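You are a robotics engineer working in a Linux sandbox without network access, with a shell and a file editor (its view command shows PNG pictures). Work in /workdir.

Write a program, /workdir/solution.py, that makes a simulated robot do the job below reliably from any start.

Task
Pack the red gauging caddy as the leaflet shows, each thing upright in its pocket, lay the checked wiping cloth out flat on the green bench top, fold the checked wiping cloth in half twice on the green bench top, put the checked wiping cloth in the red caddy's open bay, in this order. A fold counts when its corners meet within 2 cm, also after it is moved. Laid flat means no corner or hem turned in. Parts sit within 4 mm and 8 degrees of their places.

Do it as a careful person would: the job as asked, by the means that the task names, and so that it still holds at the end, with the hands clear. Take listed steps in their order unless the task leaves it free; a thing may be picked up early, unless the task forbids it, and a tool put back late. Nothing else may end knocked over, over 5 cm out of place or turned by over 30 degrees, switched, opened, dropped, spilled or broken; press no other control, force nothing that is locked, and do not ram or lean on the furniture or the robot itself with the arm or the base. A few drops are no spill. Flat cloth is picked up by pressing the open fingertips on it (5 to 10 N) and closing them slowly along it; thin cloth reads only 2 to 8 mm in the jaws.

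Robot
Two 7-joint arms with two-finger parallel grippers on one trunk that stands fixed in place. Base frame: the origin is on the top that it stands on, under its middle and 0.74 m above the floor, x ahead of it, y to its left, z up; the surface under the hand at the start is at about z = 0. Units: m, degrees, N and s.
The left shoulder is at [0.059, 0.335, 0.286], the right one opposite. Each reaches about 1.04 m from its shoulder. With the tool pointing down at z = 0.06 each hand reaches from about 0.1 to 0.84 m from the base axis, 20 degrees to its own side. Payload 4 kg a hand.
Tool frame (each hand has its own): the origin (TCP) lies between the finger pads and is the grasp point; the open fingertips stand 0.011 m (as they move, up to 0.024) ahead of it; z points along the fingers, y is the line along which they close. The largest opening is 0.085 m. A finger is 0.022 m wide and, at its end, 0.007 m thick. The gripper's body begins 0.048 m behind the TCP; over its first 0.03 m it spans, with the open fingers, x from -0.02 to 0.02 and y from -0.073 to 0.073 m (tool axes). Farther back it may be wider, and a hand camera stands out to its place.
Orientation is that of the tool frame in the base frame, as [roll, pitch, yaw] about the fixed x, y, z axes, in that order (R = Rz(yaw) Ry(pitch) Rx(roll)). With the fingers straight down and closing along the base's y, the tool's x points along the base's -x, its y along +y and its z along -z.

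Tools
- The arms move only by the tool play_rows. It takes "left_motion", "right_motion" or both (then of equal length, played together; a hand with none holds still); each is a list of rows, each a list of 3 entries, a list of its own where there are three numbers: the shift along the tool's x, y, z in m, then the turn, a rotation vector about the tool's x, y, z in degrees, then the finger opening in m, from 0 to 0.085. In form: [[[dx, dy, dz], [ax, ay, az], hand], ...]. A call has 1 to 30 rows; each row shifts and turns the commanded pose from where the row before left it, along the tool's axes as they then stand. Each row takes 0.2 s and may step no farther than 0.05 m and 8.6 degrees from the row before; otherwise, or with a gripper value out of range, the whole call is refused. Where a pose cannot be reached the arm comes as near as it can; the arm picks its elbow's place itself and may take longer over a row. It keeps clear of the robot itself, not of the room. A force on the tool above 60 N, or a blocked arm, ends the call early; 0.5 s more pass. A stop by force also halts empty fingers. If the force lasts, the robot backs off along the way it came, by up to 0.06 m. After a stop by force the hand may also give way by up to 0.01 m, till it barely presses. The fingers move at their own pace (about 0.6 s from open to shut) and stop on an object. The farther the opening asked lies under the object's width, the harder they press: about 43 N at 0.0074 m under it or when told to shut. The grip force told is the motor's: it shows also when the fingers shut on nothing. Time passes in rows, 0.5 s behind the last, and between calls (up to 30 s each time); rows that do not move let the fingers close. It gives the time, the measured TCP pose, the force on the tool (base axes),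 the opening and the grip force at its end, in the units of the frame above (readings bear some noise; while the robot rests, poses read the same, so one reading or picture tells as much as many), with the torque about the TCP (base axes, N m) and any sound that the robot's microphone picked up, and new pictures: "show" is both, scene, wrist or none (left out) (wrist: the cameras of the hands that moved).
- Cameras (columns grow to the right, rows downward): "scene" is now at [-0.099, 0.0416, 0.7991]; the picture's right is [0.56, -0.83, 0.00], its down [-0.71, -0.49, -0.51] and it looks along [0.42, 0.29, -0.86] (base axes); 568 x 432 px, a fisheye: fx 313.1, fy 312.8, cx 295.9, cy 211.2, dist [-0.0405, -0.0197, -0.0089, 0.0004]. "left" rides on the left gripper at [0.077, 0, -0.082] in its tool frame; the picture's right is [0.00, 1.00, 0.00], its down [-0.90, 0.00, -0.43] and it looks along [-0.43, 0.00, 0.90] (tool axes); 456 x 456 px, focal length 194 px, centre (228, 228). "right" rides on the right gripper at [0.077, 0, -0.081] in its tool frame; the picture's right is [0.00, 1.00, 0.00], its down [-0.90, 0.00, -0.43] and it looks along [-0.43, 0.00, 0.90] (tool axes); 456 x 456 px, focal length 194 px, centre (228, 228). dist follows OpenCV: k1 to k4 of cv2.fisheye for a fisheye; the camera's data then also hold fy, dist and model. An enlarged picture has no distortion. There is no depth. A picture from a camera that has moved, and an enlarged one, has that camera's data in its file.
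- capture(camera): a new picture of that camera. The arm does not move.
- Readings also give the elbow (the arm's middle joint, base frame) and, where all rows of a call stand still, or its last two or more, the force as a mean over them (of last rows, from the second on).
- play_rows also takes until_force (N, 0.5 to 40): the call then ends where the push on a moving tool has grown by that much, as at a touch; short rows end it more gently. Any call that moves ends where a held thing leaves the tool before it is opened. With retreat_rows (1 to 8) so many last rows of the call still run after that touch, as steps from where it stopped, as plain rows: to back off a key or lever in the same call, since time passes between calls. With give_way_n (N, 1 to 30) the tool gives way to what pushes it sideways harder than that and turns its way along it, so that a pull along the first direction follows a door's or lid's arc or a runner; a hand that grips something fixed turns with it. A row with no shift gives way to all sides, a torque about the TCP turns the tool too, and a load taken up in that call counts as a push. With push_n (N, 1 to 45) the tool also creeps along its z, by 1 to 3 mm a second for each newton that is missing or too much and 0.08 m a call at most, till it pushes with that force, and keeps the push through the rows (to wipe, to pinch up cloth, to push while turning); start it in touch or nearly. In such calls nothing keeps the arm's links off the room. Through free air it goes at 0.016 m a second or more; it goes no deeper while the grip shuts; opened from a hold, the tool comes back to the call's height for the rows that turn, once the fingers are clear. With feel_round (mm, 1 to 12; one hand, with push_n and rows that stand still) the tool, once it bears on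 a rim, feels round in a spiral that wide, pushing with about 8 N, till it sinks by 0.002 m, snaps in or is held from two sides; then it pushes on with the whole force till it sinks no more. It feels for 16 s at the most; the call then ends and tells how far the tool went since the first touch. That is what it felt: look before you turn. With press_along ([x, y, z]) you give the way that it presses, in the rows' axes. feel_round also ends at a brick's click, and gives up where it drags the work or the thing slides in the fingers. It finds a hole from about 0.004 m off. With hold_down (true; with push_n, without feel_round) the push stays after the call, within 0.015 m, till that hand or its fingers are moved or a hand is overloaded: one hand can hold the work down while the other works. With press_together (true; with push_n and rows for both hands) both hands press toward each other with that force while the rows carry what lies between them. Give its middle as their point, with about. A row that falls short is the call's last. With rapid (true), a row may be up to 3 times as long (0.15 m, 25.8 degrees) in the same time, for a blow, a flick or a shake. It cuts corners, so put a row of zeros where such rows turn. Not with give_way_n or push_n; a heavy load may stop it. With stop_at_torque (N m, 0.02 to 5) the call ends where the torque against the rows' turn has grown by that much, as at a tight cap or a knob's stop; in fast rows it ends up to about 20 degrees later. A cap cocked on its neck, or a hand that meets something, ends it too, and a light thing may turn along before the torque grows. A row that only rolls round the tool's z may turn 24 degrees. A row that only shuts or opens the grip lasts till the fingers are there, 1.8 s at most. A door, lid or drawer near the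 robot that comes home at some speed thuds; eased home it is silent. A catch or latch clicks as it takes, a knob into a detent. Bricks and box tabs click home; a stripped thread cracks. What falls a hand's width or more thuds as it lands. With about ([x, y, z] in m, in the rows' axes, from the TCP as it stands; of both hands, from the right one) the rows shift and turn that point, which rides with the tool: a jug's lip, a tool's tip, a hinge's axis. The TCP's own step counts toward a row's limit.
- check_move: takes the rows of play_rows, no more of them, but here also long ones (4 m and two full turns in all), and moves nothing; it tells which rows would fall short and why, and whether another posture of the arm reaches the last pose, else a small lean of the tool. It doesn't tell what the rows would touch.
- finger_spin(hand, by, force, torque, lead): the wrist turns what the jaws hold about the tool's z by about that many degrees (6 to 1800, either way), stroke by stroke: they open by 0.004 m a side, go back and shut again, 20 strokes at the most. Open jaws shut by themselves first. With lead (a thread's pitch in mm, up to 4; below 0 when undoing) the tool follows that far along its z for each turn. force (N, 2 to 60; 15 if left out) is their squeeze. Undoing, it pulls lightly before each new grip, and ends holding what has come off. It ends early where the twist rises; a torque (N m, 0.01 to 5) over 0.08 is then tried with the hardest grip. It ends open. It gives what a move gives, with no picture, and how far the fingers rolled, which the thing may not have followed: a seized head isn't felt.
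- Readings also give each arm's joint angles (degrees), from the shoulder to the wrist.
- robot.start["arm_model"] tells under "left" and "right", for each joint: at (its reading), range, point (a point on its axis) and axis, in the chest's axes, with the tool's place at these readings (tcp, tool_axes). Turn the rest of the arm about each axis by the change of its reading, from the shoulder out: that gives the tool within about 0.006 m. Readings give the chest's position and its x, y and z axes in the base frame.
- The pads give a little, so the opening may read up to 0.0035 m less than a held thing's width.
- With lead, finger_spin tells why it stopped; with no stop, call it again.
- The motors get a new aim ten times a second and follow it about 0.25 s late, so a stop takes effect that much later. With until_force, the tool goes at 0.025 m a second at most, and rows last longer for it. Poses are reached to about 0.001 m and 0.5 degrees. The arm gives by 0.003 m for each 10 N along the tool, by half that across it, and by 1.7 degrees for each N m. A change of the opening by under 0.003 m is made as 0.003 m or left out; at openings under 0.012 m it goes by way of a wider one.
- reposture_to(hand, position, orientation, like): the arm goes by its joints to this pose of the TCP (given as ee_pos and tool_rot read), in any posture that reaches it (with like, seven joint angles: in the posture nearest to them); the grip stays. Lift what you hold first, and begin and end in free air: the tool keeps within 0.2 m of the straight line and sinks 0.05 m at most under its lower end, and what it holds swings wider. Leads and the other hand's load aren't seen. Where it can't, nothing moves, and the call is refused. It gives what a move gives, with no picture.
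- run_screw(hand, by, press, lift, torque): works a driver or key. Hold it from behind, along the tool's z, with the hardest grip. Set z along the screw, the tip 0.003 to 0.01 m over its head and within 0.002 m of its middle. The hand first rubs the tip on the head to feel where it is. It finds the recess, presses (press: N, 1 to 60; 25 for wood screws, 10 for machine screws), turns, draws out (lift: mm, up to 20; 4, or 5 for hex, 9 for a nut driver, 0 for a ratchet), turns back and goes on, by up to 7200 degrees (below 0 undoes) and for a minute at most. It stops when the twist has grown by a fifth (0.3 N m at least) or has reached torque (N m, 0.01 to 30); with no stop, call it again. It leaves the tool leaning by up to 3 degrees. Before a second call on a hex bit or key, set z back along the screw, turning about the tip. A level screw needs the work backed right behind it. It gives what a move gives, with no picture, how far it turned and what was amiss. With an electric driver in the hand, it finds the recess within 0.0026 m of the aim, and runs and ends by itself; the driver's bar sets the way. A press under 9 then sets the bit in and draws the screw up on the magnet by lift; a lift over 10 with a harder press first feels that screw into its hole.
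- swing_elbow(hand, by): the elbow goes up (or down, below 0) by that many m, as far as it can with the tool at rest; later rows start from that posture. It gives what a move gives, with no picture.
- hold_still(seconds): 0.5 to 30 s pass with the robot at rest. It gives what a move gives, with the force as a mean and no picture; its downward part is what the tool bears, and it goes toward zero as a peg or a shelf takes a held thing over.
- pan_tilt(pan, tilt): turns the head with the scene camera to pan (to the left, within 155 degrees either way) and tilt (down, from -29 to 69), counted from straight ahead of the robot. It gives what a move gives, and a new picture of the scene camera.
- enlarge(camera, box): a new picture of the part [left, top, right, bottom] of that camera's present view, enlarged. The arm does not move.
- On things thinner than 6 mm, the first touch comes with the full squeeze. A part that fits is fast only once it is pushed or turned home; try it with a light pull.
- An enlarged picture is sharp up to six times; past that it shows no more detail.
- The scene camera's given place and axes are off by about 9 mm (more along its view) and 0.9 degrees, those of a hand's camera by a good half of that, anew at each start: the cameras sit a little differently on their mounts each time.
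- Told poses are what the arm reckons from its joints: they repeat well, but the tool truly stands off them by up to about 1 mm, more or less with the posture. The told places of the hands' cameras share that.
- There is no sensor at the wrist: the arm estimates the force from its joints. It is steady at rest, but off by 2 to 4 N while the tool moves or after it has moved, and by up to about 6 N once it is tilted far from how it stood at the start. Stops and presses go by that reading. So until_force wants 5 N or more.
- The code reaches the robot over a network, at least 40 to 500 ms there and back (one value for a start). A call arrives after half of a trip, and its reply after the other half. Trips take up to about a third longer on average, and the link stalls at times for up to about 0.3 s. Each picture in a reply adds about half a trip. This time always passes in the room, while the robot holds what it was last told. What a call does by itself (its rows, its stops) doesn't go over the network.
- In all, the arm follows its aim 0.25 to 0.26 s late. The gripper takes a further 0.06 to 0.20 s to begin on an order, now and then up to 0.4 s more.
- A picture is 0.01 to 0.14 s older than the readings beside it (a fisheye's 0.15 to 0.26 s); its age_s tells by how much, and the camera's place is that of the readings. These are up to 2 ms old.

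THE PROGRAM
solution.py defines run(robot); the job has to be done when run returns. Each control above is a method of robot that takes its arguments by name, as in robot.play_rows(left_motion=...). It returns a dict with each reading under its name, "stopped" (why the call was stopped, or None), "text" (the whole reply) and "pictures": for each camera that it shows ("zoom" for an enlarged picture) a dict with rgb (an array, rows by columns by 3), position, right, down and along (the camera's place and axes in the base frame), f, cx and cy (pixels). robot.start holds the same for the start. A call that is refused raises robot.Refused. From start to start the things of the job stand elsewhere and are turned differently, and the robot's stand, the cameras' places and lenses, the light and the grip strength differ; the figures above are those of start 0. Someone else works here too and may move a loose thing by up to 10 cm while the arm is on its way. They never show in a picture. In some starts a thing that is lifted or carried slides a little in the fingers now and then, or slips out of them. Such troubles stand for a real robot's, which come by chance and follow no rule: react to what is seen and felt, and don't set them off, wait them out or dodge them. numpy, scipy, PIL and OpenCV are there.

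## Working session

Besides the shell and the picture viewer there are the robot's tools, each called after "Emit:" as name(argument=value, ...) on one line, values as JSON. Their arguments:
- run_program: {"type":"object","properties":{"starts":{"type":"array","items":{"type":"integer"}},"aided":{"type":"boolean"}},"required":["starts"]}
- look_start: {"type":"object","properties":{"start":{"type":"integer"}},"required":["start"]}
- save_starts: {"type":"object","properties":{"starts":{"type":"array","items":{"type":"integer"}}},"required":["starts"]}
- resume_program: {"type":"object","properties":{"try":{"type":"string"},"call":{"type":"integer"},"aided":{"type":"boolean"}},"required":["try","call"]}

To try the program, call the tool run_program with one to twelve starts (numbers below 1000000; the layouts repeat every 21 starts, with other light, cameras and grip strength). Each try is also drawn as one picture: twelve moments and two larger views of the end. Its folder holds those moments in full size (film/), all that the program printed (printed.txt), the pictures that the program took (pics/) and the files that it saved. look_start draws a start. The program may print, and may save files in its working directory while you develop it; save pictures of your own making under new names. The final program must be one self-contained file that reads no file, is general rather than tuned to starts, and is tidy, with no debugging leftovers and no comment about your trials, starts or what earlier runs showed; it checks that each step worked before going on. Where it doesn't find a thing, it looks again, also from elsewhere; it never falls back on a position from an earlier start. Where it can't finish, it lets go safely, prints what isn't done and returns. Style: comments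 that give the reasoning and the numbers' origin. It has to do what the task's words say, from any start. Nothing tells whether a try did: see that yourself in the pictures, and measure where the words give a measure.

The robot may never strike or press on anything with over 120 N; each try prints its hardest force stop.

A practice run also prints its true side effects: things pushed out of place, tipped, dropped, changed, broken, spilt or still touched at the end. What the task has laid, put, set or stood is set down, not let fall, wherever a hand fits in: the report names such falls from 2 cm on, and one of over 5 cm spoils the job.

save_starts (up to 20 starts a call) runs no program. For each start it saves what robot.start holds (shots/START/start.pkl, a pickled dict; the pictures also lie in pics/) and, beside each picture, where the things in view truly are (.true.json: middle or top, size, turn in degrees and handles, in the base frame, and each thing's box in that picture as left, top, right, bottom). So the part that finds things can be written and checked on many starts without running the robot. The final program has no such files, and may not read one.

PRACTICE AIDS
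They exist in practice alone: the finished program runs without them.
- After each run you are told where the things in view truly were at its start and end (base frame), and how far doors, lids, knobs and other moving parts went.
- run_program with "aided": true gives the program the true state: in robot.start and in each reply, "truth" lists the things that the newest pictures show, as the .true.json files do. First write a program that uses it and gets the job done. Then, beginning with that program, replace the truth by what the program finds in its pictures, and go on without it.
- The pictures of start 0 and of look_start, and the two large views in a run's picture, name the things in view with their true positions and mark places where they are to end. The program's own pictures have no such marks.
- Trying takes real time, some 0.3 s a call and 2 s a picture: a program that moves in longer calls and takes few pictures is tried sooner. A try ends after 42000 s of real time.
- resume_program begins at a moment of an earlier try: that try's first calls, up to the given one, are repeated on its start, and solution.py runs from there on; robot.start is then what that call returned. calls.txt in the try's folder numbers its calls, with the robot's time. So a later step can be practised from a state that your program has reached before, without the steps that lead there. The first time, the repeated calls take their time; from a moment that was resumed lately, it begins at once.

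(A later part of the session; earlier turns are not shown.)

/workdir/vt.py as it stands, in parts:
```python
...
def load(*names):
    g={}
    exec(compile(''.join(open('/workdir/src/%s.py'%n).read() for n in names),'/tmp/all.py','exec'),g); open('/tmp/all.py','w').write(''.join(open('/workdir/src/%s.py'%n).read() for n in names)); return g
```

```bash
cd /workdir && cat dev.py devc.py x7.py x8.py mk2.py mkres.py e27.py sm.sh pl.sh; python t30.py 058 056
```

```text
# ======== development hooks (never in the final file)
import json, time, os, functools, traceback
np.set_printoptions(precision=1, suppress=True, linewidth=220)
LOG = open('log.txt', 'w'); DAT = open('data.jsonl', 'w'); T0 = time.time(); DEV = {'truth': {}, 'n': 0, 'depth': 0}
BM = np.array([[1, 1, 0], [-1, 1, 0], [0, 0, 2 ** .5]]) / 2 ** .5
def log(*a): print('%5.1f' % DEV.get('t', 0), *a, file=LOG, flush=True)
def mm(x): return ','.join('%.1f' % (k * 1000) for k in x)
def show(x):
    if isinstance(x, Thing): return '<%s %s>' % (x.kind.name, mm(x.place.at))
    if isinstance(x, Kind): return x.name
    if isinstance(x, Place): return '(%s y%.1f)' % (mm(x.at), x.yaw)
    if isinstance(x, Grip): return 'G(%s tip%.0f sl%.0f tilt%d %d>%d m%.1f)' % (x.hand, x.tip * 1000, x.slack * 1000, x.tilt, x.taking, x.putting, x.merit * 1000)
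    if isinstance(x, np.ndarray): return mm(x) if x.ndim == 1 and len(x) < 7 else '[..]'
    if isinstance(x, (tuple, list)): return '[' + ' '.join(show(k) for k in x[:6]) + ']'
    if isinstance(x, (float, np.floating)): return '%.4g' % x
    if isinstance(x, (bool, np.bool_, int, str, np.integer)) or x is None: return str(x)
    return '_'
def trace(owner, *names):
    for name in names:
        def wrapf(f, name=name):
            @functools.wraps(f)
            def g(*a, **k):
                before = ' '.join(s for s in map(show, a) if s != '_'); r = f(*a, **k); log(name, before, '->', show(r)); return r
            return g
        if owner is None: globals()[name] = wrapf(globals()[name])
        else: setattr(owner, name, wrapf(getattr(owner, name)))
def ticket(n, tag):
    for i in range(100):
        try: os.mkdir('/tmp/ticket_%s_%d' % (tag, i)); return i % n
        except FileExistsError: pass
class Spy:
    def __init__(s, robot): s.r = robot; s.start = robot.start; s.Refused = robot.Refused; s.last = robot.start; s.seen(robot.start)
    def seen(s, r):
        used = set()
        for t in r.get('truth') or []:
            if 'centre' in t and 'cloth' not in t['name']:
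                old = DEV['truth'].setdefault(t['name'], []); c = np.array(t['centre'])
                if len(old) < (2 if 'bottle' in t['name'] else 1) and all(length(o['centre'] - c) > .03 for o in old): old.append(t); continue
                if 'bottle' in t['name']:
                    allb = [x for x in r['truth'] if x['name'] == t['name']]
                    if len(allb) == 2: DEV['truth'][t['name']] = allb
                    if t['tilt'] > 5: log('   TRUE bottle tilt', t['tilt'], mm(c))
                    continue
                o = old[0]; d = length(o['centre'] - c)
                if d > .0025 or abs(o['tilt'] - t['tilt']) > 2:
                    if t['foot_top_z'][0] < .004 or t['tilt'] > 3 or t['name'] in ('gauging caddy', 'leaflet'): log('   TRUE', t['name'], mm(o['centre']), '>', mm(c), 'tilt', t['tilt'], 'yaw', t['yaw'], 'foot', t['foot_top_z'][0])
                    old[0] = t
            elif 'cloth' in t['name']: DEV['cloth'] = t
    def __getattr__(s, name):
        def call(**k):
            r = getattr(s.r, name)(**k); DEV['n'] += 1
            if name == 'check_move':
                bad = [x for key, x in r.items() if 'short' in key]
                if bad: log('   check', str(bad)[:110])
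                return r
            if 't' in r: DEV['t'] = r['t']
            if 'left_ee_pos' in r: s.last = r
            s.seen(r)
            if name == 'play_rows' and (r['stopped'] or 'feel_round' in k or 'until_force' in k and DEV.get('verbose')):
                h = 'left' if 'left_motion' in k else 'right'
                log('   #%d' % DEV['n'], h, 'feel' if 'feel_round' in k else '', mm(r[h + '_ee_pos']), 'w %.1f' % (r[h + '_grip_width'] * 1000), 'F', np.array(r[h + '_ft_force']), str(r['stopped'])[:70])
            for cam, p in (r.get('pictures') or {}).items():
                c = k.get('camera', cam); f = 'p%03d_%s%s.png' % (DEV['n'], c, 'Z' if cam == 'zoom' else '')
                cv2.imwrite(f, p['rgb'][:, :, ::-1])
                print(json.dumps(dict(file=f, camera=c, t=DEV.get('t'), tag=DEV.get('tag'), mount=DEV['rig'].mount[c].tolist() if 'rig' in DEV else None, rot=s.last.get(c + '_tool_rot'), pos=s.last.get(c + '_ee_pos'), width=s.last.get(c + '_grip_width'), truth=r.get('truth'),
                                      cam={a: np.array(x).tolist() for a, x in p.items() if a != 'rgb'}), default=lambda x: np.array(x).tolist()), file=DAT, flush=True)
            return r
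        return call
_move = Rig.move
def move(self, hand, way, *a, **k):
    r = _move(self, hand, way, *a, **k); e = self.pose(hand)[0] - way[-1][0]
    if not r and length(e) > .008 and 'push_n' not in k: log('   SHORT', hand, mm(e), self.last[hand + '_joint angles'])
    return r
Rig.move = move
def truth_err(thing):
    T = DEV['truth'].get(thing.kind.name, [])
    return min((flat(thing.place.at - t['centre']) for t in T), key=length)[:2] if T else []
# ---- cloth hooks
def C(): return np.array(DEV['cloth']['own_corners']) if 'cloth' in DEV else np.zeros((4, 3))
def uvz(p): return ','.join('%.0f' % (k * 1000) for k in np.asarray(p) @ BM.T)
def cl(tag):
    c = C(); t = DEV.get('cloth', {}); D = np.linalg.norm(c[:, None] - c[None], axis=2) * 1000
    if D.max() < 90: s = 'SPREAD %.0f (01 %.0f 02 %.0f 03 %.0f 12 %.0f 13 %.0f 23 %.0f)' % (D.max(), D[0, 1], D[0, 2], D[0, 3], D[1, 2], D[1, 3], D[2, 3])
    elif max(D[0, 3], D[1, 2]) < 90:
        e = unit(flat(c[0] + c[3] - c[1] - c[2])); d = left_of(e); s = 'PAIRS 2-1 %.0f,%.0f 3-0 %.0f,%.0f len %.0f' % (*(np.array([e, d]) @ (c[2] - c[1]) * 1000), *(np.array([e, d]) @ (c[3] - c[0]) * 1000), length(c[0] + c[3] - c[1] - c[2]) * 500)
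    else: s = ''
    log('  CL', tag, s, ' '.join(uvz(p) for p in c), 'open', t.get('lies_open'), 'top', t.get('top_z'))
def after(owner, name, post, pre=None):
    f = getattr(owner, name)
    @functools.wraps(f)
    def g(*a, **k):
        if pre: pre(*a, **k)
        r = f(*a, **k); post(r, *a, **k); return r
    setattr(owner, name, g)
def tagged(owner, *names):
    for name in names: after(owner, name, lambda *a, **k: None, lambda *a, name=name, **k: (DEV.__setitem__('tag', name), log('==', name)))
tagged(Spreader, 'spread'); tagged(Folder, 'fold_once', 'fold_again', 'stow')
after(Spreader, 'see_cloth', lambda v, s, c: (log('see #%d' % DEV['n'], 'area %.2f' % (v.area / SIDE ** 2), 'mid', uvz(v.middle), 'edge %.1f' % (s.room.bench.edge * 1000), 'byaw %.1f' % s.room.bench.yaw,
      'edge err %.1f' % (((s.room.bench.at(v.middle @ s.room.bench.u, s.room.bench.edge) @ BM.T)[1] - .289) * 1000)), cl('seen')))
def rect_log(p, v, size, yaws):
    if size != SHEET: log('  rect', uvz(p.at), 'yaw %.1f' % (p.yaw - 45), 'true in rect', ' '.join('%.0f,%.0f' % tuple(q[:2] * 1000) for q in p.local(C())))
after(ClothView, 'rectangle', rect_log)
after(ClothView, 'sheet', lambda p, v: log('  sheet', uvz(p.at), 'yaw %.1f' % (p.yaw - 45), 'true in sheet', ' '.join('%.0f,%.0f' % tuple(q[:2] * 1000) for q in p.local(C()))))
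after(ClothView, 'fills', lambda r, v, p, size: log('  fills', r, mm(v.shortfalls(p, size)), 'beyond %.1f' % (np.percentile(v.beyond(p, size), 98) * 1000)))
after(ClothView, 'flaps', lambda r, v, p: log('  flaps', ['reach %.0f err %s' % (f.reach * 1000, mm(min((flat(f.tip - c) for c in C()), key=length)[:2])) for f in r]))
after(Spreader, 'pinch', lambda r, s, h, p, rot, w: log('  pinch', h, uvz(p), 'w %.1f' % (r * 1000)))
after(Spreader, 'slide', lambda r, s, p, line, legs, *a: log('  slide', uvz(p), [(uvz(q), round(float(t))) for q, t in legs]))
after(Spreader, 'turn_back', lambda *a: cl('turned')); after(Spreader, 'brush_out', lambda *a: cl('brushed'))
def hem_log(r, s, hand, sheet, sides, rot):
    if r is None: return log('  hem', hand, 'FAILED')
    r = [r]
    c = DEV['c0']; a, b = sorted(c, key=lambda q: q @ towards(sheet.yaw) * (1 if hand == 'left' else -1))[2:]
    log('  hem', hand, 'sides', sides, 'pinch - true middle', mm(((r[0] - (a + b) / 2) @ yawed(sheet.yaw))[:2]), 'hem len %.0f' % (length(a - b) * 1000), np.round(s.rig.last[hand + '_joint angles']))
after(Folder, 'pinch_hem', hem_log, lambda *a: DEV.__setitem__('c0', C()))
after(Folder, 'grip_overhang', lambda r, s, p, *a: (log('  overhang', uvz(p), 'w %.1f' % (s.rig.width('left') * 1000), r is not None, 'F', np.array(s.rig.last['left_ft_force']) @ BM.T, 'tip', uvz(s.rig.pose('left')[0] + s.rig.pose('left')[1][:, 2] * .024)), cl('gripped')))
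after(Folder, 'is_stowed', lambda r, s: (log('stowed', r), cl('END')))
_play = Rig.play
def play(self, rows, **k):
    w = DEV.get('worker'); ends = {}
    if w and DEV.get('tag') in ('spread', 'fold_once', 'fold_again', 'stow'):
        for hand, rs in rows.items():
            p, R = self.pose(hand); worst = (1, None)
            for sh, tu, op in rs:
                p = p + R @ sh; R = R @ Rotation.from_rotvec(tu, degrees=True).as_matrix(); b = hand_balls(op); m = p + b[:, :3] @ R.T
                room = w.room; gaps = {'leaflet': room.leaflet_gap(m)}
                if DEV['tag'] != 'stow': gaps['caddy'] = box_gap(m, room.caddy, CADDY_SIZE[0] / 2, CADDY_SIZE[1] / 2, CADDY_SIZE[2])
                for t in room.things: gaps[t.kind.name] = t.gap(m)
                for n, g in gaps.items():
                    if (g - b[:, 3]).min() < worst[0]: worst = ((g - b[:, 3]).min(), n)
            ends[hand] = p
            if worst[0] < .01: log('   NEAR', hand, worst[1], '%.0f' % (worst[0] * 1000))
    r = _play(self, rows, **k)
    if len(rows) == 2:
        cl('both')
        for hand in rows:
            e = self.pose(hand)[0] - ends[hand]
            if length(e) > .003: log('   SHORT2', hand, mm(e), np.round(self.last[hand + '_joint angles']), r)
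    return r
Rig.play = play
def spy(points):
    rig = DEV['rig']
    if 'wide' not in DEV: DEV['wide'] = rig.look('scene')
    rig.look_closely('scene', DEV['wide'], points)
trace(None, 'calibrate', 'locate_caddy'); trace(Packer, 'plan', 'take', 'put_in', 'is_seated')
_c = Packer.confirm
def confirm(self, thing, grip):
    e = truth_err(thing); r = _c(self, thing, grip); log('confirm', r, 'err before', mm(e), 'after', mm(truth_err(thing))); return r
Packer.confirm = confirm
_s = Worker.survey
def survey(self, **k):
    _s(self, **k); log('survey', [(t.kind.name[-6:], mm(truth_err(t))) for t in self.room.things if not t.packed], 'missing', [k.name for k in self.missing()], show(self.room.leaflet))
Worker.survey = survey
_p = Packer.put_in
def put_in(self, grip, step):
    log('  held w %.1f' % (self.rig.width(grip.hand) * 1000), 'aim', mm(grip.pose(self.seat(step), grip.putting)[0])); return _p(self, grip, step)
Packer.put_in = put_in
after(Rig, 'untwist', lambda r, s, h, p, rot: log('   untwist', h, DEV['q'], '>', np.round(s.last[h + '_joint angles']), s.is_at(h, p, .01)), lambda s, h, *a: DEV.__setitem__('q', np.round(s.last[h + '_joint angles'])))
# ---- recovery hooks
def true_of(thing):
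    T = [t for t in DEV.get('now', []) if t['name'] == thing.kind.name]
    c = thing.place.world(thing.kind.laid(UP * thing.kind.upright.height / 2))
    if not T: return 'no truth'
    t = min(T, key=lambda t: length(c - t['centre'])); return 'err %s tilt %s yaw %s' % (mm(c - t['centre']), t['tilt'], t['yaw'])
def name_of(k): return k.name + ('/F%d' % FALLEN[k.upright].index(k) if k.fallen else '')
_seen = Spy.seen
def seen(s, r):
    if r.get('truth'): DEV['now'] = r['truth']
    _seen(s, r)
Spy.seen = seen
def strays_log(r, s, view, kind):
    if view.cell < .0007: log('   strays #%d' % DEV['n'], ' | '.join('%s %.3f y%.0f' % (name_of(t.kind)[-6:], sh, wrap(t.place.yaw)) for sh, t in sorted(r, key=lambda x: -x[0])[:4]))
after(Worker, 'strays', strays_log)
after(Worker, 'examine', lambda r, s, kind, p: log('examine', kind.name, mm(p), r, *((name_of(s.room.things[-1].kind), show(s.room.things[-1].place), true_of(s.room.things[-1])) if r else ())))
after(Packer, 'set_down', lambda r, s, thing, grip, goal: log('set_down', mm(goal[0]), 'heading %.0f lean %.0f' % (heading_and_lean(goal[1])[0], length(heading_and_lean(goal[1])[1])), np.round(s.rig.last[grip.hand + '_joint angles'])))
trace(Packer, 'stand_up')
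def pinch_pictures(r, s, hand, p, rot, w):
    if DEV.get('tag') == 'fold_once':
        s.rig.look_closely(hand, s.rig.look(hand), flat(p) + rings((0.11, 0))); cl('pinched %s #%d tip %s' % (hand, DEV['n'], uvz(s.rig.pose(hand)[0] + s.rig.pose(hand)[1][:, 2] * .024)))
after(Spreader, 'pinch', pinch_pictures)
def drops(todo, seed):
    rng = np.random.default_rng(seed); _take = Packer.take
    def take(self, thing, grip):
        r = _take(self, thing, grip); mode = todo.pop(thing.kind, None) if r else None
        if mode is None: return r
        rig, hand = self.rig, grip.hand; point, rot = rig.pose(hand); balls = np.vstack([grip.loaded_balls(thing), hand_balls(OPEN)])
        for _ in range(300):
            way = rng.uniform(0, 360) if mode == 'any' else thing.place.yaw + 180 * rng.integers(2) + 90 * (mode == 'side')
            turned = tilted(towards(way) * (72 if mode == 'side' else 58)) @ rot; at = point + flat(rng.normal(0, .04, 3))
            low = at - UP * ((at + balls[:, :3] @ turned.T)[:, 2] - balls[:, 3]).min() + UP * .015
            W = [(at + UP * .04, rot, None), (at + UP * .04, turned, None), (low, turned, None)]
            if (self.room.clearance([w[0] for w in W], np.array([w[1] for w in W]), balls, but=thing).min() > .012 and 40 < wrist_turn(hand, at, heading_and_lean(turned)[0]) < 320
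                    and length(heading_and_lean(turned)[1]) < 80 and all(in_reach(hand, w[0], w[1]) for w in W) and rig.can_follow(hand, W)):
                rig.move(hand, W); rig.jaws(hand, [OPEN] * 4); rig.move(hand, [(low + UP * .12, turned, None), (at + UP * .06, rot, 0.0)]); rig.jaws(hand, [0.0] * 2)
                log('DROPPED', thing.kind.name, mode, 'top toward %.0f' % wrap(way + 0), mm(low)); return True
        log('NO DROP'); return r
    Packer.take = take
after(ClothView, 'is_wavy', lambda r, v, s: log('  wavy', r))
def run(robot):
    rig = DEV['rig'] = Rig(Spy(robot)); w = DEV['worker'] = Job(rig)
    for part in (w.do, w.finish):
        try: part()
        except GiveUp as e: log('GIVEUP', e)
        except Exception: log(traceback.format_exc())
    log('TODO', w.to_do, 'real', time.time() - T0)
def slips(todo, seed):
    rng = np.random.default_rng(seed); _carry = Packer.carry
    def carry(self, thing, grip, goal):
        if thing.kind in todo and self.holds(grip):
            todo.remove(thing.kind); rig, hand = self.rig, grip.hand
            rows = rig.rows({hand: self.carrying(thing, grip, rig.pose(hand), goal)}, .04, 8.3)[hand]; n = int(rng.integers(1, 7)); rows = rows[:n + 1]
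            for r in rows[max(0, n - 2):]: r[2] = min(OPEN, grip.width + .014)
            rig.play({hand: rows}); rig.jaws(hand, [rows[-1][2]] * 2); rig.jaws(hand, [grip.width - SQUEEZE] * 3); log('DROPPED', thing.kind.name, n, mm(rig.pose(hand)[0]))
        return _carry(self, thing, grip, goal)
    Packer.carry = carry
def run(robot):
    v = ticket(12, 'x58'); B, T, G, P, W, L, H = BOTTLE, TAPE, GREEN_TUB, PINK_TUB, WEIGHT, TORCH, THERMOMETER
    slips([[B, G], [B, W], [T, P], [T, L], [G, H], [P, H], [W, L], [T, H], [T, G], [P, W], [B, P], [L, G]][v], v); log('VAR', v)
    rig = DEV['rig'] = Rig(Spy(robot)); w = DEV['worker'] = Job(rig); pack = w.pack
    def tolerant():
        try: pack(); log('PACKED')
        except GiveUp as e: log('PACKFAIL', e)
    w.pack = tolerant
    for part in (w.do, w.finish):
        try: part()
        except GiveUp as e: log('GIVEUP', e)
        except Exception: log(traceback.format_exc())
    log('TODO', w.to_do, 'real', time.time() - T0)
# mk2.py [exp.py] -> solution.py = src/p*.py (+ dev.py + exp)
import sys,glob
s=''.join(open(f).read() for f in sorted(glob.glob('/workdir/src/p*.py')))
if len(sys.argv)>1: s+=open('/workdir/dev.py').read()+''.join(open(f).read() for f in sys.argv[1:])
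open('/workdir/solution.py','w').write(s); compile(s,'solution.py','exec')
# mkres.py RUN -> res.py : state of a try, for resuming in the cloth phase
from off import *
import re,sys
run=sys.argv[1]; L=open(f'runs/{run}/log.txt').read(); D=recs(run)
mount={c:[d['mount'] for d in D if d['camera']==c][-1] for c in ('left','right','scene')}
card={c:bench_tones(cv2.imread(f'runs/{run}/pics/000_{c}.png')[:,:,::-1]).tolist() for c in mount}
edge,byaw=map(float,(re.findall(r'edge ([\d.]+) byaw ([\d.]+)',L) or [(289,45)])[-1]); R=room(D)
import pickle; S=pickle.load(open('shots/900/start.pkl','rb')); MODEL=json.loads(json.dumps({k:S[k] for k in ('arm_model','chest position')},default=lambda x:np.array(x).tolist()))
open('res.py','w').write(f'''
def resumed(robot):
    rig = DEV['rig'] = Rig.__new__(Rig); rig.robot = Spy(robot); rig.last = robot.start; rig.metered = {{'left', 'scene'}}
    rig.asked = {{h: min(OPEN, round(rig.width(h), 3)) if rig.width(h) > .006 else 0.0 for h in HANDS}}
    rig.mount = {{c: np.array(m) for c, m in {mount}.items()}}; rig.card = {{c: np.array(m) for c, m in {card}.items()}}
    rig.robot.start = dict(robot.start, **{MODEL})
    w = DEV['worker'] = Job(rig); DEV['tag'] = 'fold_again'
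    w.room = Room(Bench({byaw}, -.24, 1.24, -.42, {edge/1000}, ({edge/1000},) * 5), Place(np.array([.269, .375, 0]), 45), Place(np.array({R.leaflet.at.tolist()}), {R.leaflet.yaw}))
    return rig, w
at = lambda u, v, z=0: np.array([u, v, z]) @ BM
SH = []
def snap(view, tag):
    im = cv2.resize(np.ascontiguousarray(view.rgb[100:-100, 100:-100, ::-1]).astype(np.uint8), (330, 330)); cv2.putText(im, str(tag), (3, 14), 0, .5, (0, 0, 255), 1); SH.append(im)
    cv2.imwrite('strip.png', np.hstack((SH + [SH[0] * 0] * 4)[:4]))
''')
def run(robot):
    rig, w = resumed(robot); DEV['tag'] = None; rig.metered.add('right'); room = w.room
    room.things = [Thing(BOTTLE, Place(w.seat(k), 45), True) for k in (0, 1)]; room.holder = np.array([.117, -.018, 0])
    room.things += [Thing(k, Place(np.array(p))) for k, p in ((GREEN_TUB, [.1, .177, 0]), (PINK_TUB, [.273, .131, 0]), (WEIGHT, [.194, .18, 0]), (TORCH, [.227, .012, 0]), (THERMOMETER, [.117, -.018, .004]))]
    try: w.find_again(); w.pack_step(2); log('PACKED')
    except Exception: log(traceback.format_exc())
#!/bin/bash
# sm.sh batch : one summary line per try
for r in runs/$1_*; do f=$r/log.txt; [ -f $f ] || continue
echo "$(basename $r | sed 's/.*start//') $(grep -m1 VAR $f | sed -E 's/.*VAR //; s/.left.: 0.0125, .right.: //') | pl $(grep -c ploughed $f) | w $(sed -n '/== fold_once/,$p' $f | grep -E ' pinch (left|right)' | awk '{printf "%s%s ",substr($3,1,1),$6}')| M1 $(sed -n '/== fold_once/,$p' $f | grep 'CL seen PAIRS' | head -1 | awk '{print $6,$8}') | $(grep 'SPREAD' $f | grep -E 'seen|END' | awk '{printf "%s ",$5}')| $(grep -E 'GIVEUP|Error|stowed' $f | cut -c7-80 | tr '\n' ' ')"; done
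#!/bin/bash
# pl.sh batch start [regex]  compact log
grep -v "TRUE dip bottle" runs/$1_start$2/log.txt | grep -E "${3:-.}" | sed -E 's/stopped in row ([0-9]+) \((left|right) hand\): the force on the tool changed.*/F-stop r\1/; s/; the commanded pose.*//; s/stopped in row ([0-9]+) \((left|right) hand\)/r\1/; s/,0\.0>/>/g; s/ +/ /g' | cut -c1-${W:-150}
56_153 4 b -6  -2   6   1 z 7  1  2  4 =18 | b -5  -1   6   1 z 6 -1 -1  3 =19 | b -0  -6   4   2 z 5 12  9  7 =18
56_154 3 b -7   0   9  -3 z 7  1  6  6 =18 | b -6  -1   9  -3 z 7  0  5  6 =19 | b -1  -8   6   3 z 5 11  7  6 =15
56_155 3 b -5  -2   5   2 z 7  1  4  5 =12 | b -5  -2   4   2 z 7  1  3  5 =12 | b -3  -6   4   4 z 5 12  8  7 =13
56_156 3 b -4  -3   6   1 z 9  1  4  5 =13 | b -3  -3   5   0 z 9  1  3  4 =13 | b -0  -7   5   3 z 5 12  8  6 =14
56_157 3 b -3  -2   6  -1 z 6  1  3  5 =12 | b -3  -3   6  -1 z 6  1  3  5 =12 | b  0  -7   5   2 z 5 12  8  6 =14
56_158 3 b -3  -2   5  -1 z 7  1  2  4 =12 | b -2  -2   5  -0 z 7  0  1  4 =14 | b  0  -5   3   1 z 5 12 14  7 =15
56_159 3 b -5  -0   6  -0 z 8  1  4  5 =14 | b -4  -1   5   1 z 8  1  3  5 =12 | b -0  -6   4   2 z 5 13  7  7 =14
56_160 3 b -0  -4   6  -1 z 7  1  4  5 =12 | b  0  -4   6  -2 z 7  1  3  5 =12 | b  5  -8   4  -0 z 5  9  6  5 =14
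56_161 3 b -4  -2   6   0 z 9  1  3  5 =15 | b -5  -2   6   0 z 9  0  2  4 =17 | b  1  -7   4   1 z 5 13  8  6 =13
56_162 3 b -6  -1   8  -1 z 6  1  4  5 =15 | b -5  -1   7  -1 z 6  0  2  4 =15 | b -0  -8   6   2 z 5 11  8  7 =15
56_163 3 b -4  -1   5   1 z 9  1  7  7 =13 | b -4  -1   5   1 z 9  0  4  5 =14 | b  0  -5   3   2 z 5 11  7  6 =11
58_164 3 b -4  -2   6   0 z 6  1  4  4 =11 | b -4  -2   6  -0 z 6  0  3  4 =10 | b  1  -8   6   2 z 5 12  7  6 =16
58_165 3 b -3  -3   7  -1 z 7  1  4  4 =12 | b -3  -3   6  -1 z 7  1  3  4 =10 | b  1  -9   6   2 z 5 10  7  7 =16
58_166 3 b -4   0   5  -1 z 8  1  7  7 = 9 | b -3  -0   5  -1 z 7  0  5  6 =10 | b  1  -7   5   1 z 5 12  7  6 =13
58_167 3 b  1  -5   5  -0 z 8  1  4  5 =12 | b  2  -6   4   0 z 7  0  2  4 =12 | b  5 -10   4   2 z 5 10  7  5 =16
58_168 3 b -5  -0   9  -3 z 8  1  4  4 =15 | b -5  -0   9  -3 z 8 -1  1  5 =16 | b -1  -6   8  -0 z 5 11  7  7 =15
58_169 3 b -4  -4   5   3 z 7  1  3  5 =14 | b -4  -3   4   3 z 6  0  1  3 =13 | b -0 -10   4   6 z 5 12  7  6 =19
58_170 3 b -1  -4   4   0 z 6  1  3  4 =11 | b  0  -4   4   0 z 4 -2 -1  1 =11 | b  4 -10   4   4 z 5 12  8  7 =16
58_172 3 b -4  -2   6  -1 z 6  1  4  5 =12 | b -4  -1   6  -1 z 6  1  3  5 =11 | b  0  -7   5   2 z 5 12  7  6 =15
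58_173 3 b -2  -4   5   2 z 7  1  3  5 =12 | b -1  -4   4   2 z 7  1  2  4 =11 | b  1 -10   4   5 z 5 13  8  6 =18
58_174 3 b -4  -2   8  -0 z 9  1  5  5 =14 | b -4  -2   7  -0 z 9  1  4  5 =13 | b -2  -8   6   2 z 5 12  7  7 =15
58_175 3 b -2  -4   4   3 z 8  1  3  4 =12 | b -1  -4   3   3 z 8  1  3  4 =11 | b  0 -10   4   4 z 5 11  8  7 =16
58_176 3 b -6  -1   7   1 z11  1  4  5 =15 | b -6  -2   6   0 z11  1  3  5 =15 | b -3  -8   6   4 z 5 11  8  6 =16
edge-F2 a [-0.8  0.2  0.5  0.1] [0.6 0.4 0.6 0.5] b [ 0.5 -0.1 -0.5  0. ] [0.5 0.5 0.4 0.4]
bay-edge a [-1.4  1.4 -0.2  0.1] [0.9 0.7 0.8 0.8] b [ 3.5 -5.3 -0.7  2.5] [1.  1.3 1.  1.1]
```

```bash
cd /workdir && cat src/p6.py; cat off.py; ls runs | grep -E "^058" ; ls runs/058_start175
```

```text
# ---------------------------------------------------------------- folding and stowing

# The first fold: the pinches' way as pairs of how far they are across the bench
# and how high. The cloth hangs free from 0.155 on.
HANGING = ((-0.01, 0.04), (-0.06, 0.11), (-0.11, 0.155), (-0.135, 0.155))
# Laying it down, with a third figure for how far the hands have rolled over with it.
LAYING = ((-0.135, 0.143), (-0.085, 0.133), (-0.04, 0.11, 0.4), (0, 0.07, 0.8), (0.028, 0.033, 1), (0.04, 0.016, 1))
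LEAVING = ((0.052, 0.036, 0.8), (0.04, 0.05))
# The pinched ridge stays standing; a pass of the open fingers lays it over.
BRUSHING = ((0.028, 0.009), (0.08, 0.009), (0.08, 0.06))
ROLL = {"left": 35, "right": 18}
HEM_INSET = {"left": 0.0125, "right": 0.021}
MID_SHIFT = {"left": -0.002, "right": -0.002}
# The second fold: the share of the way, the height, the tool's pitch, twist and roll, and a
# shift toward the first crease. Pitch and twist make the gripped edge's long free end flop
# forward. The shift lands that end outside the crease, so it cannot tuck under, and the roll
# keeps the hems in the air until the shift is taken back.
PAGE_TURN = ((0.02, 0.016, 45, 2, 0, 0), (0.07, 0.03, 85, 15, 0, 0), (0.165, 0.045, 115, 25, 0, 0),
             (0.29, 0.075, 135, 25, 0, 0), (0.395, 0.105, 140, 25, 0, 0), (0.51, 0.122, 135, 25, 0, 0),
             (0.64, 0.12, 125, 12, 0, 0.011), (0.775, 0.1, 120, 0, 5, 0.032), (0.875, 0.075, 120, -4, 20, 0.04),
             (0.95, 0.05, 120, 0, 20, 0.019), (0.985, 0.03, 120, 0, 10, 0.003), (1, 0.018, 120, 0, 0, 0))
# Lifting the packet off the bench by an edge: its way inward, its height, and the tool's pitch.
HANG_RISE = ((0.002, 0.018, 45), (0.01, 0.038, 80), (0.028, 0.06, 90), (0.055, 0.087, 90), (0.09, 0.112, 90),
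             (0.115, 0.16, 90), (0.1, 0.22, 90))
# Into the bay: how far the fingertips are toward its outer wall from its middle, and how high.
STOWING = ((0.174, 0.22), (0.164, 0.185), (0.104, 0.165), (0.044, 0.125), (-0.008, 0.07), (-0.052, 0.016))
PAGE_GRIP, STOW_GRIP = 0.05, 0.018
TWO_LAYERS = 0.0019  # the jaws read 0.0015 on one layer and 0.0023 or more on two


class Folder(Spreader):
    """Folds the flat cloth twice and lays it in the bay."""

    def place_sheet(self, view):
        """Slide the flat cloth until the right hand reaches the middle of its near hem.
        The fingers lead by 0.07: a flat cloth that is turned on the spot rucks up."""
        bench, goal = self.room.bench, self.spot_at(0.073, 0.216)
        for _ in range(7):
            sheet = view.sheet()
            if not view.fills(sheet, SHEET):
                view = self.spread()
                continue
            turn = np.clip(sheet.yaw - bench.yaw, 3, 20) + bench.yaw - sheet.yaw
            shift = goal + towards(sheet.yaw + turn) * SIDE / 2 - sheet.at
            if abs(shift @ bench.u) < 0.008 and abs(shift @ bench.v) < 0.014 and abs(turn) < 5:
                return view, sheet
            lead = unit(shift) * 0.07
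            self.slide(sheet.at + lead, left_of(lead), [(sheet.at + shift + yawed(turn) @ lead, 1.6 * turn)])
            view = self.see_cloth(sheet.at + shift)
        raise GiveUp("the cloth could not be laid flat within reach of both hands")

    def pinch_hem(self, hand, sheet, sides, rot):
        """Pinch up the middle of the far hem (left hand) or the near one (right), and
        give that place, or None. The hand's camera finds it by the checks, to 0.001."""
        rig, end = self.rig, 1 if hand == "left" else -1
        middle = Place(sheet.world([end * SIDE / 2, 0, 0.002]), sheet.yaw)
        checks = patch((-0.004 * end, -0.055 * end), (-CHECK, CHECK), 0, 20)
        for _ in range(2):
            self.travel(hand, fingers_at(middle.at, rot) - rot[:, 2] * 0.12, rot, OPEN)
            view = TopView(rig.look_closely(hand, rig.look(hand), middle.world(checks * 1.3)), middle.at, 0.1, 0.0005)
            better, agreement = match_checks(view, middle, checks, sides)
            middle = better if agreement > 0.5 else middle
            point = flat(middle.world([-end * HEM_INSET[hand], MID_SHIFT[hand], 0]))
            if 0.0017 < self.pinch(hand, point, rot, 0.038) < 0.006:
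                return point
            self.undo_pinch(hand)
        return None

    def undo_pinch(self, hand):
        """Opening while they press, the fingertips draw the ridge flat again."""
        rot = self.rig.pose(hand)[1]
        self.rig.jaws(hand, np.arange(0.012, 0.05, 0.009), push_n=6, press_along=(rot.T @ -UP).tolist())
        self.rig.move(hand, [(self.rig.pose(hand)[0] + UP * 0.05, None, None)], step=0.015)

    def hem_attitudes(self, yaw, lean):
        """Both hands lean toward the robot, to reach; their cameras are on the far side."""
        return [attitude(yaw + 180, -towards(yaw) * angle) for angle in (18, lean)]

    def pinch_hems(self, view):
        """Both hands' pinches: their places, and how far the right hand leans."""
        for _ in range(3):
            view, sheet = self.place_sheet(view)
            near = sheet.world([0.016 - SIDE / 2, 0, 0])
            lean = next((angle for angle in range(38, 48) for rot in self.hem_attitudes(sheet.yaw, angle)[1:]
                         if in_reach("right", fingers_at(near, rot), rot)), 48)
            left_rot, right_rot = self.hem_attitudes(sheet.yaw, lean)
            sides = view.blue_sides(sheet)
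            far = self.pinch_hem("left", sheet, sides, left_rot)
            if far is not None:
                near = self.pinch_hem("right", sheet, sides, right_rot)
                if near is not None:
                    return far, near, lean
                self.undo_pinch("left")
                self.park("right")
            view = self.see_cloth(sheet.at)
        raise GiveUp("the cloth could not be pinched for its first fold")

    def fold_once(self, view):
        """Pinch the middles of two opposite hems, lift until the halves hang side by
        side, and lay them down sideways. They then match by their own weight."""
        rig, bench = self.rig, self.room.bench
        far, near, lean = self.pinch_hems(view)
        span, yaw = length(far - near) - 0.002, bearing(far - near)
        spot, spot_yaw = self.spot_at(0.085, 0.225), bench.yaw + 10

        def go(stations, step, opening, shares=itertools.repeat(1)):
            ways = {hand: [] for hand in HANDS}
            for (across, height, *rolled), share in zip(stations, shares):
                point = near + (spot - near) * share + towards(spot_yaw + 90) * across + UP * height
                heading = yaw + (spot_yaw - yaw) * share
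                rots = self.hem_attitudes(heading, lean + (44 - lean) * share + 3 * sum(rolled))
                for hand, rot, out in zip(HANDS, rots, (span, 0)):
                    rot = tilted(towards(heading + 90) * ROLL[hand] * sum(rolled)) @ rot
                    ways[hand].append((fingers_at(point + towards(heading) * out, rot), rot, opening))
            rig.play(rig.rows(ways, step, 8))

        go(HANGING, 0.02, 0.0, shares=(0, 0.5, 1, 1))
        go(LAYING, 0.012, 0.0)
        go(LAYING[-1:] * 4, 0.02, 0.04)
        go(LEAVING, 0.015, 0.04)
        go(BRUSHING, 0.012, 0.04)
        self.park("right")
        return self.see_cloth(Place(spot, spot_yaw).world([0.14, -0.035, 0])), spot_yaw

    def iron(self, view, yaw):
        """Wipe out a wave in the strip, with the fingertips astride it. It would keep
        the upper layer short, and out of the jaws for the second fold."""
        for lane in (-0.05, 0.05, 0):
            strip = view.rectangle(STRIP, yaw + np.arange(-15, 16, 3))
            if not view.is_wavy(strip):
                break
            self.smooth(strip.world([0.07, lane, 0]), towards(strip.yaw), OPEN, first=0.04)
            view = self.see_cloth(strip.at)
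        return view

    def slide_to_edge(self, view, size, yaw, goal):
        """Slide and turn the folded cloth, which lies at about that yaw, to a place
        at the bench's edge. It turns while it is still 0.05 inside."""
        bench = self.room.bench
        for _ in range(5):
            place = view.rectangle(size, yaw + np.arange(-15, 16, 3))
            if not view.fills(place, size):
                raise GiveUp("the cloth's fold is not neat")
            turn, shift = wrap(goal.yaw - place.yaw), goal.at - place.at
            # Every slide shifts the layers a little, so the limits are wide.
            if abs(turn) < 8 and -0.005 < shift @ bench.v < 0.004 and abs(shift @ bench.u) < 0.02:
                return place
            legs = [(goal.at, turn)]
            if abs(turn) > 20:
                # The packet swings on by 2 degrees as it goes over the edge.
                turn -= 2 * (size == PACKET)
                legs = [(goal.at - bench.v * 0.05 + bench.u * 0.025 * (size == STRIP), turn), (goal.at, turn)]
            self.slide(place.at, towards(place.yaw), legs)
            view, yaw = self.see_cloth(goal.at), goal.yaw
        raise GiveUp("the cloth could not be slid to the bench's edge")

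    def on_edge(self, point, inward):
        """Where the fingertips belong on a line across the bench's edge: so far
        outside that the lower finger, 0.022 wide, just misses the bench."""
        bench = self.room.bench
        clear = bench.edge + 0.0005 + 0.011 * abs(inward @ bench.u)
        return point + inward * (clear - point @ bench.v) / (inward @ bench.v)

    def grip_overhang(self, point, inward, pitch, opening):
        """Take all layers by their faces where they jut over the bench's edge, with the
        tool nearly level. Gives the tool's heading, or None if it holds one layer or none."""
        rig, heading = self.rig, heading_across(point, inward)
        rot = attitude(heading, inward * (pitch - 90))
        grip = fingers_at(point, rot)
        outside = grip - inward * 0.035
        self.travel("left", outside + UP * 0.1, rot, opening)
        rig.move("left", [(outside + UP * height, rot, None) for height in (0.05, 0, -0.004)])
        rig.move("left", [(grip - UP * 0.004, rot, None)], step=0.02)
        rig.move("left", [(grip - UP * 0.002, rot, 0.04), (grip, rot, 0.02)] + [(grip, rot, 0.0)] * 4)
        if TWO_LAYERS < rig.width("left") < 0.015:
            return heading
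        rig.move("left", [(grip, rot, opening)] * 3 + [(outside, rot, None), (outside + UP * 0.1, rot, None)], step=0.02)
        return None

    def fold_again(self, view, yaw):
        """Slide the strip's far end over the bench's edge, take it there, and turn it
        like a page until its corners lie on those of the other end."""
        rig, bench = self.rig, self.room.bench
        # 0.025 of overhang stands out stiffly; from 0.03 on it droops. The lower
        # layer juts out 0.007 farther than the upper one.
        goal = Place(self.spot_at(0.179, SIDE / 2 - 0.018), bench.yaw + 90)
        for _ in range(3):
            strip = self.slide_to_edge(self.iron(view, yaw), STRIP, yaw, goal)
            inward, spine = -towards(strip.yaw), towards(strip.yaw + 90)
            lying = strip.world([0.005 - SIDE / 2, 0.004 - STRIP[1] / 2 + PAGE_GRIP, 0])
            start = self.on_edge(lying, inward)
            heading = self.grip_overhang(start + UP * 0.002, inward, 15, 0.06)
            if heading is not None:
                break
            view, yaw = self.see_cloth(goal.at), goal.yaw
        else:
            raise GiveUp("the cloth could not be gripped for its second fold")
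        # The jaws hold what lies beyond their tips, and that much they stop short.
        end = lying - spine * 0.004 - inward * (SIDE - length(start - lying))
        way = []
        for share, height, pitch, twist, roll, aside in PAGE_TURN:
            rot = tilted(spine * roll) @ attitude(heading + twist, inward * (pitch - 90))
            way.append((fingers_at(start + (end - start) * share + spine * aside + UP * height, rot), rot, None))
        rig.move("left", way, step=0.015)
        point, rot = rig.pose("left")
        back = point - rot[:, 2] * 0.045
        rig.move("left", [(point, rot, 0.038)] * 3 + [(back, rot, None), (back + UP * 0.04, rot, None)], step=0.015)
        return self.see_cloth(strip.world([-SIDE / 4, 0, 0])), strip.yaw

    def stow(self, view, yaw):
        """Take the packet by its four long hems, so that its layers cannot shift, let
        it hang, and draw it in over the bay's outer wall, which keeps it flat."""
        rig, bench, caddy = self.rig, self.room.bench, self.room.caddy
        goal = Place(self.spot_at(0.154, PACKET[0] / 2 - 0.023), bench.yaw + 180)
        for _ in range(3):
            packet = self.slide_to_edge(view, PACKET, yaw, goal)
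            inward = towards(packet.yaw + 90)
            start = self.on_edge(packet.world([-STOW_GRIP, 0, 0]), inward)
            heading = self.grip_overhang(start + UP * 0.004, inward, 12, 0.065)
            if heading is not None:
                break
            view, yaw = self.see_cloth(goal.at), goal.yaw
        else:
            raise GiveUp("the folded cloth could not be gripped")
        way = []
        for gone, height, pitch in HANG_RISE:
            rot = attitude(heading, inward * (pitch - 90))
            way.append((fingers_at(start + inward * gone + UP * height, rot), rot, None))
        rig.move("left", way, step=0.015)
        heading += wrap(caddy.yaw + 180 - packet.yaw)
        bay, outward = caddy.world(BAY_MIDDLE), towards(caddy.yaw + 90)
        tips = [bay + bench.u * STOW_GRIP + outward * out + UP * height for out, height in STOWING]
        rots = [attitude(heading, lean_to_reach("left", tip + UP * fingertip(0))) for tip in tips]
        way = [(fingers_at(tip, rot), rot, None) for tip, rot in zip(tips, rots)]
        rig.move("left", [(way[0][0] + bench.u * 0.11 - outward * 0.03, rots[0], None)] + way[:2], step=0.025)
        rig.move("left", way[2:], step=0.013)
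        # As the jaws open the hand gives way, so that the inner finger stays put.
        point, rot = rig.pose("left")
        free = point + UP * 0.003 + outward * 0.016
        rig.move("left", [(point + outward * 0.007, rot, 0.018)] + [(free, rot, 0.036)] * 3
                 + [(free + UP * 0.08, rot, None)], step=0.012)

    def is_stowed(self):
        """Whether cloth covers a packet's worth of the bay's red floor, and none of its rim."""
        rig, caddy = self.rig, self.room.caddy
        bay = caddy.world(BAY_MIDDLE)
        self.travel("left", *self.viewpoint("left", bay, 0.33), OPEN)
        view = TopView(rig.look_closely("left", rig.look("left"), bay + rings((0.15, 0))), bay, 0.2, 0.001, 0.015)
        cloth = view.seen & (view.warm < 0.12) & (view.green > -0.08) & (view.green < 0.065) & (view.light > -0.8)
        # Where red blends into green there is a thin grey line, which is no cloth.
        cloth = view.opened(cloth, 0.008)
        floor = caddy.world(BAY_MIDDLE + patch((-0.095, 0.095), (-0.095, 0.095), 0.015, 40))
        rim = caddy.world(BAY_MIDDLE + np.vstack([patch((-0.1, 0.1), (0.1, 0.1), CADDY_SIZE[2], 20)]
                                                 + [patch((x, x), (-0.08, 0.1), CADDY_SIZE[2], 20) for x in (-0.1, 0.1)]))
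        return view.read(cloth, floor).mean() * 0.19 ** 2 > 0.8 * (SIDE / 2) ** 2 and view.read(cloth, rim).mean() < 0.2
# offline access to whole-try pictures
from vt import *
globals().update(load('p0','p1','p2','p3','p4','p5')); np.set_printoptions(precision=1,suppress=True,linewidth=200)
BM = np.array([[1, 1, 0], [-1, 1, 0], [0, 0, 2 ** .5]]) / 2 ** .5
def recs(run): return [dict(json.loads(l),dir='runs/'+run) for l in open('runs/%s/data.jsonl'%run)]
def tint(rgb,gain): return np.clip(rgb*np.array(gain),0,255).astype(np.uint8)
def pic(d,gain=(1,1,1)):
    data=dict(d['cam']); data['rgb']=tint(cv2.imread(d['dir']+'/'+d['file'])[:,:,::-1],gain)
    car=np.array([data['right'],data['down'],data['along']]).T if d['camera']=='scene' else Rotation.from_euler('xyz',d['rot'],degrees=True).as_matrix()
    return Picture(data,car,np.array(d['mount']),bench_tones(tint(cv2.imread(d['dir']+'/pics/000_%s.png'%d['camera'])[:,:,::-1],gain)))
def cloth(d): return next((t for t in d['truth'] or [] if 'cloth' in t['name']),None)
def room(D):
    lf=[t for d in D for t in d['truth'] or [] if t['name']=='leaflet'][0]
    return Room(Bench(45,-.24,1.24,-.42,.289),Place(np.array([.269,.375,0]),45),Place(flat(lf['centre']),lf['yaw']+180))
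def draw(v,pts=(),col=(0,0,255),im=None):
    if im is None: im=np.ascontiguousarray(v.rgb[...,::-1]).astype(np.uint8)
    for p in getattr(v,'outline',[]): x,y=v.cells(p+UP*v.height).round().astype(int); im[y,x]=(0,255,255)
    for p in pts: cv2.circle(im,tuple(v.cells(np.array(p)).round().astype(int).tolist()),3,col,1)
    return im
def sheet(ims,cols,size,out='/tmp/a.png'):
    ims=[cv2.resize(i,(size,size),interpolation=cv2.INTER_AREA) for i in ims]
    while len(ims)%cols: ims.append(ims[0]*0)
    cv2.imwrite(out,np.vstack([np.hstack(ims[i:i+cols]) for i in range(0,len(ims),cols)]))
058_start164
058_start165
058_start166
058_start167
058_start168
058_start169
058_start170
058_start172
058_start173
058_start174
058_start175
058_start176
calls.txt
data.jsonl
film
film.png
log.txt
p005_scene.png
p006_scene.png
p007_sceneZ.png
p008_sceneZ.png
p009_sceneZ.png
p010_sceneZ.png
p012_right.png
p013_rightZ.png
p014_rightZ.png
p015_rightZ.png
p016_rightZ.png
p018_right.png
p019_rightZ.png
p021_right.png
p022_rightZ.png
p025_left.png
p026_leftZ.png
p027_leftZ.png
p028_leftZ.png
p029_leftZ.png
p031_left.png
p032_leftZ.png
p034_left.png
p035_leftZ.png
p038_scene.png
p039_sceneZ.png
p040_sceneZ.png
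p043_left.png
p044_leftZ.png
p051_left.png
p052_leftZ.png
p057_left.png
p058_leftZ.png
p061_left.png
p062_leftZ.png
p069_left.png
p070_leftZ.png
p075_left.png
p076_leftZ.png
p080_right.png
p081_rightZ.png
p088_right.png
p089_rightZ.png
p094_right.png
p095_rightZ.png
p099_left.png
p100_leftZ.png
p107_left.png
p108_leftZ.png
p113_left.png
p114_leftZ.png
p117_left.png
p118_leftZ.png
p130_scene.png
p131_scene.png
p132_sceneZ.png
p133_sceneZ.png
p134_sceneZ.png
p135_sceneZ.png
p136_sceneZ.png
p137_sceneZ.png
p138_sceneZ.png
p139_sceneZ.png
p141_right.png
p142_rightZ.png
p144_right.png
p145_rightZ.png
p147_scene.png
p163_right.png
p164_rightZ.png
p166_right.png
p167_rightZ.png
p169_scene.png
p185_left.png
p186_leftZ.png
p188_left.png
p189_leftZ.png
p192_left.png
p193_leftZ.png
p200_left.png
p201_leftZ.png
p206_left.png
p207_leftZ.png
p210_left.png
p211_leftZ.png
p223_scene.png
p224_scene.png
p225_sceneZ.png
p226_sceneZ.png
p227_sceneZ.png
p228_sceneZ.png
p229_sceneZ.png
p230_sceneZ.png
p231_sceneZ.png
p232_sceneZ.png
p234_left.png
p235_leftZ.png
p238_right.png
p241_left.png
p244_right.png
p247_left.png
p250_right.png
p253_left.png
p256_right.png
p258_scene.png
p259_scene.png
p260_sceneZ.png
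p261_sceneZ.png
p262_sceneZ.png
p263_sceneZ.png
p264_sceneZ.png
p265_sceneZ.png
p266_sceneZ.png
p267_sceneZ.png
p269_left.png
p270_leftZ.png
p273_right.png
p276_left.png
p279_right.png
p282_left.png
p285_right.png
p288_left.png
p291_right.png
p294_left.png
p295_leftZ.png
p297_scene.png
p298_scene.png
p299_sceneZ.png
p300_sceneZ.png
p301_sceneZ.png
p302_sceneZ.png
p303_sceneZ.png
p304_sceneZ.png
p305_sceneZ.png
p306_sceneZ.png
p308_right.png
p311_left.png
p314_right.png
p317_left.png
p320_right.png
p323_left.png
p326_right.png
p329_left.png
p330_leftZ.png
p332_scene.png
p333_scene.png
p334_sceneZ.png
p335_sceneZ.png
p336_sceneZ.png
p337_sceneZ.png
p338_sceneZ.png
p339_sceneZ.png
p340_sceneZ.png
p341_sceneZ.png
p343_right.png
p346_left.png
p349_right.png
p352_left.png
p355_right.png
p358_left.png
p361_right.png
p363_right.png
p364_rightZ.png
p367_left.png
p368_leftZ.png
p370_scene.png
p371_scene.png
p372_sceneZ.png
p373_sceneZ.png
p374_sceneZ.png
p375_sceneZ.png
p376_sceneZ.png
p377_sceneZ.png
p378_sceneZ.png
p379_sceneZ.png
p381_right.png
p384_left.png
p387_right.png
p390_left.png
p393_right.png
p396_left.png
p399_right.png
p402_left.png
p403_leftZ.png
p405_left.png
p406_leftZ.png
p408_scene.png
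p409_scene.png
p410_sceneZ.png
p411_sceneZ.png
p412_sceneZ.png
p413_sceneZ.png
p414_sceneZ.png
p415_sceneZ.png
p416_sceneZ.png
p417_sceneZ.png
p419_left.png
p420_leftZ.png
p423_right.png
p426_left.png
p429_right.png
p432_left.png
p435_right.png
p438_left.png
p441_right.png
p443_scene.png
p444_scene.png
p445_sceneZ.png
p446_sceneZ.png
p447_sceneZ.png
p448_sceneZ.png
p449_sceneZ.png
p450_sceneZ.png
p451_sceneZ.png
p452_sceneZ.png
p454_right.png
p455_rightZ.png
p457_right.png
p460_left.png
p463_right.png
p466_left.png
p469_right.png
p472_left.png
p475_right.png
p477_scene.png
p478_scene.png
p479_sceneZ.png
p480_sceneZ.png
p481_sceneZ.png
p482_sceneZ.png
p483_sceneZ.png
p484_sceneZ.png
p485_sceneZ.png
p486_sceneZ.png
p488_left.png
p489_leftZ.png
p492_right.png
p495_left.png
p498_right.png
p501_left.png
p504_right.png
p507_left.png
p510_right.png
p513_left.png
p514_leftZ.png
p516_scene.png
p517_scene.png
p518_sceneZ.png
p519_sceneZ.png
p520_sceneZ.png
p521_sceneZ.png
p522_sceneZ.png
p523_sceneZ.png
p524_sceneZ.png
p525_sceneZ.png
p527_left.png
p528_leftZ.png
p531_right.png
p534_left.png
p537_right.png
p540_left.png
p543_right.png
p546_left.png
p549_right.png
p552_left.png
p553_leftZ.png
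p555_scene.png
p556_scene.png
p557_sceneZ.png
p558_sceneZ.png
p559_sceneZ.png
p560_sceneZ.png
p561_sceneZ.png
p562_sceneZ.png
p563_sceneZ.png
p564_sceneZ.png
p566_left.png
p567_leftZ.png
p570_right.png
p573_left.png
p576_right.png
p579_left.png
p582_right.png
p585_left.png
p588_right.png
p591_left.png
p592_leftZ.png
p594_scene.png
p595_scene.png
p596_sceneZ.png
p597_sceneZ.png
p598_sceneZ.png
p599_sceneZ.png
p600_sceneZ.png
p601_sceneZ.png
p602_sceneZ.png
p603_sceneZ.png
p605_left.png
p606_leftZ.png
p609_right.png
p612_left.png
p615_right.png
p618_left.png
p621_right.png
p624_left.png
p627_right.png
p630_left.png
p631_leftZ.png
p633_scene.png
p634_scene.png
p635_sceneZ.png
p636_sceneZ.png
p637_sceneZ.png
p638_sceneZ.png
p639_sceneZ.png
p640_sceneZ.png
p641_sceneZ.png
p642_sceneZ.png
p644_left.png
p645_leftZ.png
p648_right.png
p651_left.png
p654_right.png
p657_left.png
p660_right.png
p663_left.png
p666_right.png
p669_left.png
p670_leftZ.png
p672_left.png
p673_leftZ.png
p675_left.png
p676_leftZ.png
p683_left.png
p684_leftZ.png
p699_left.png
p700_leftZ.png
p705_left.png
p706_leftZ.png
p713_left.png
p714_leftZ.png
p721_left.png
p722_leftZ.png
p724_left.png
p725_leftZ.png
p730_left.png
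p731_leftZ.png
p733_right.png
p734_rightZ.png
p739_right.png
p740_rightZ.png
p748_left.png
p749_leftZ.png
p756_left.png
p757_leftZ.png
p764_left.png
p765_leftZ.png
p774_left.png
p775_leftZ.png
p782_left.png
p783_leftZ.png
p793_left.png
p794_leftZ.png
pics
printed.txt
solution.py
```

```bash
cd /workdir && cat t30.py; cat vt.py; python t30.py 058 | tail -3; python - <<'E'
import numpy as np
R=np.load('/tmp/R.npy'); print(R.shape)
E
```

```text
# per try: corner offsets (a,b) relative to the mean at F2, edge, bay
import re,glob,numpy as np,sys
np.set_printoptions(precision=0,suppress=True,linewidth=200)
def cs(l): return np.array([[int(k) for k in m] for m in re.findall(r'(-?\d+),(-?\d+),(-?\d+)',l)[-4:]],float)
R=[]
for run in sorted(sum((glob.glob('runs/%s_*'%b) for b in sys.argv[1:]),[])):
    try: L=open(run+'/log.txt').read()
    except: continue
    if 'CL END' not in L: continue
    ls=[l for l in L.split('\n') if 'CL seen SPREAD' in l or 'CL END' in l]
    if len(ls)<3: continue
    out=[];cc=[]
    for l,ax in ((ls[0],[[0,-1],[1,0]]),(ls[-2],[[1,0],[0,1]]),(ls[-1],[[1,0],[0,-1]])):
        c=cs(l); z=c[:,2].copy(); c-=c.mean(0); c[:,:2]=c[:,:2]@np.array(ax).T; cc.append(c)
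        D=np.linalg.norm(c[:,None]-c[None],axis=2).max()
        out.append('b%s'%' '.join('%3.0f'%k for k in c[:,1])+' z%s'%' '.join('%2.0f'%k for k in z)+' =%2.0f'%D)
    if D<32: print(run[6:].replace('start',''),len(ls),' | '.join(out)); R.append(cc)
R=np.array(R); np.set_printoptions(precision=1)
for n,d in (('edge-F2',R[:,1]-R[:,0]),('bay-edge',R[:,2]-R[:,1])): print(n,'a',d[:,:,0].mean(0),d[:,:,0].std(0),'b',d[:,:,1].mean(0),d[:,:,1].std(0))
np.save('/tmp/R.npy',R)
# offline helpers for vision tests
import json,pickle,glob,sys,time
src=''.join(open('/workdir/src/%s.py'%n).read() for n in sys.argv[1].split(',')) if False else None
def load(*names):
    g={}
    exec(compile(''.join(open('/workdir/src/%s.py'%n).read() for n in names),'/tmp/all.py','exec'),g); open('/tmp/all.py','w').write(''.join(open('/workdir/src/%s.py'%n).read() for n in names)); return g
58_176 3 b -6  -1   7   1 z11  1  4  5 =15 | b -6  -2   6   0 z11  1  3  5 =15 | b -3  -8   6   4 z 5 11  8  6 =16
edge-F2 a [-0.6  0.1  0.6 -0.1] [0.5 0.4 0.5 0.5] b [ 0.6  0.1 -0.6 -0. ] [0.5 0.5 0.3 0.2]
bay-edge a [-1.8  1.7 -0.4  0.5] [0.7 0.5 0.8 0.6] b [ 3.2 -6.   0.   2.8] [0.8 0.8 0.7 0.6]
(12, 3, 4, 3)
```

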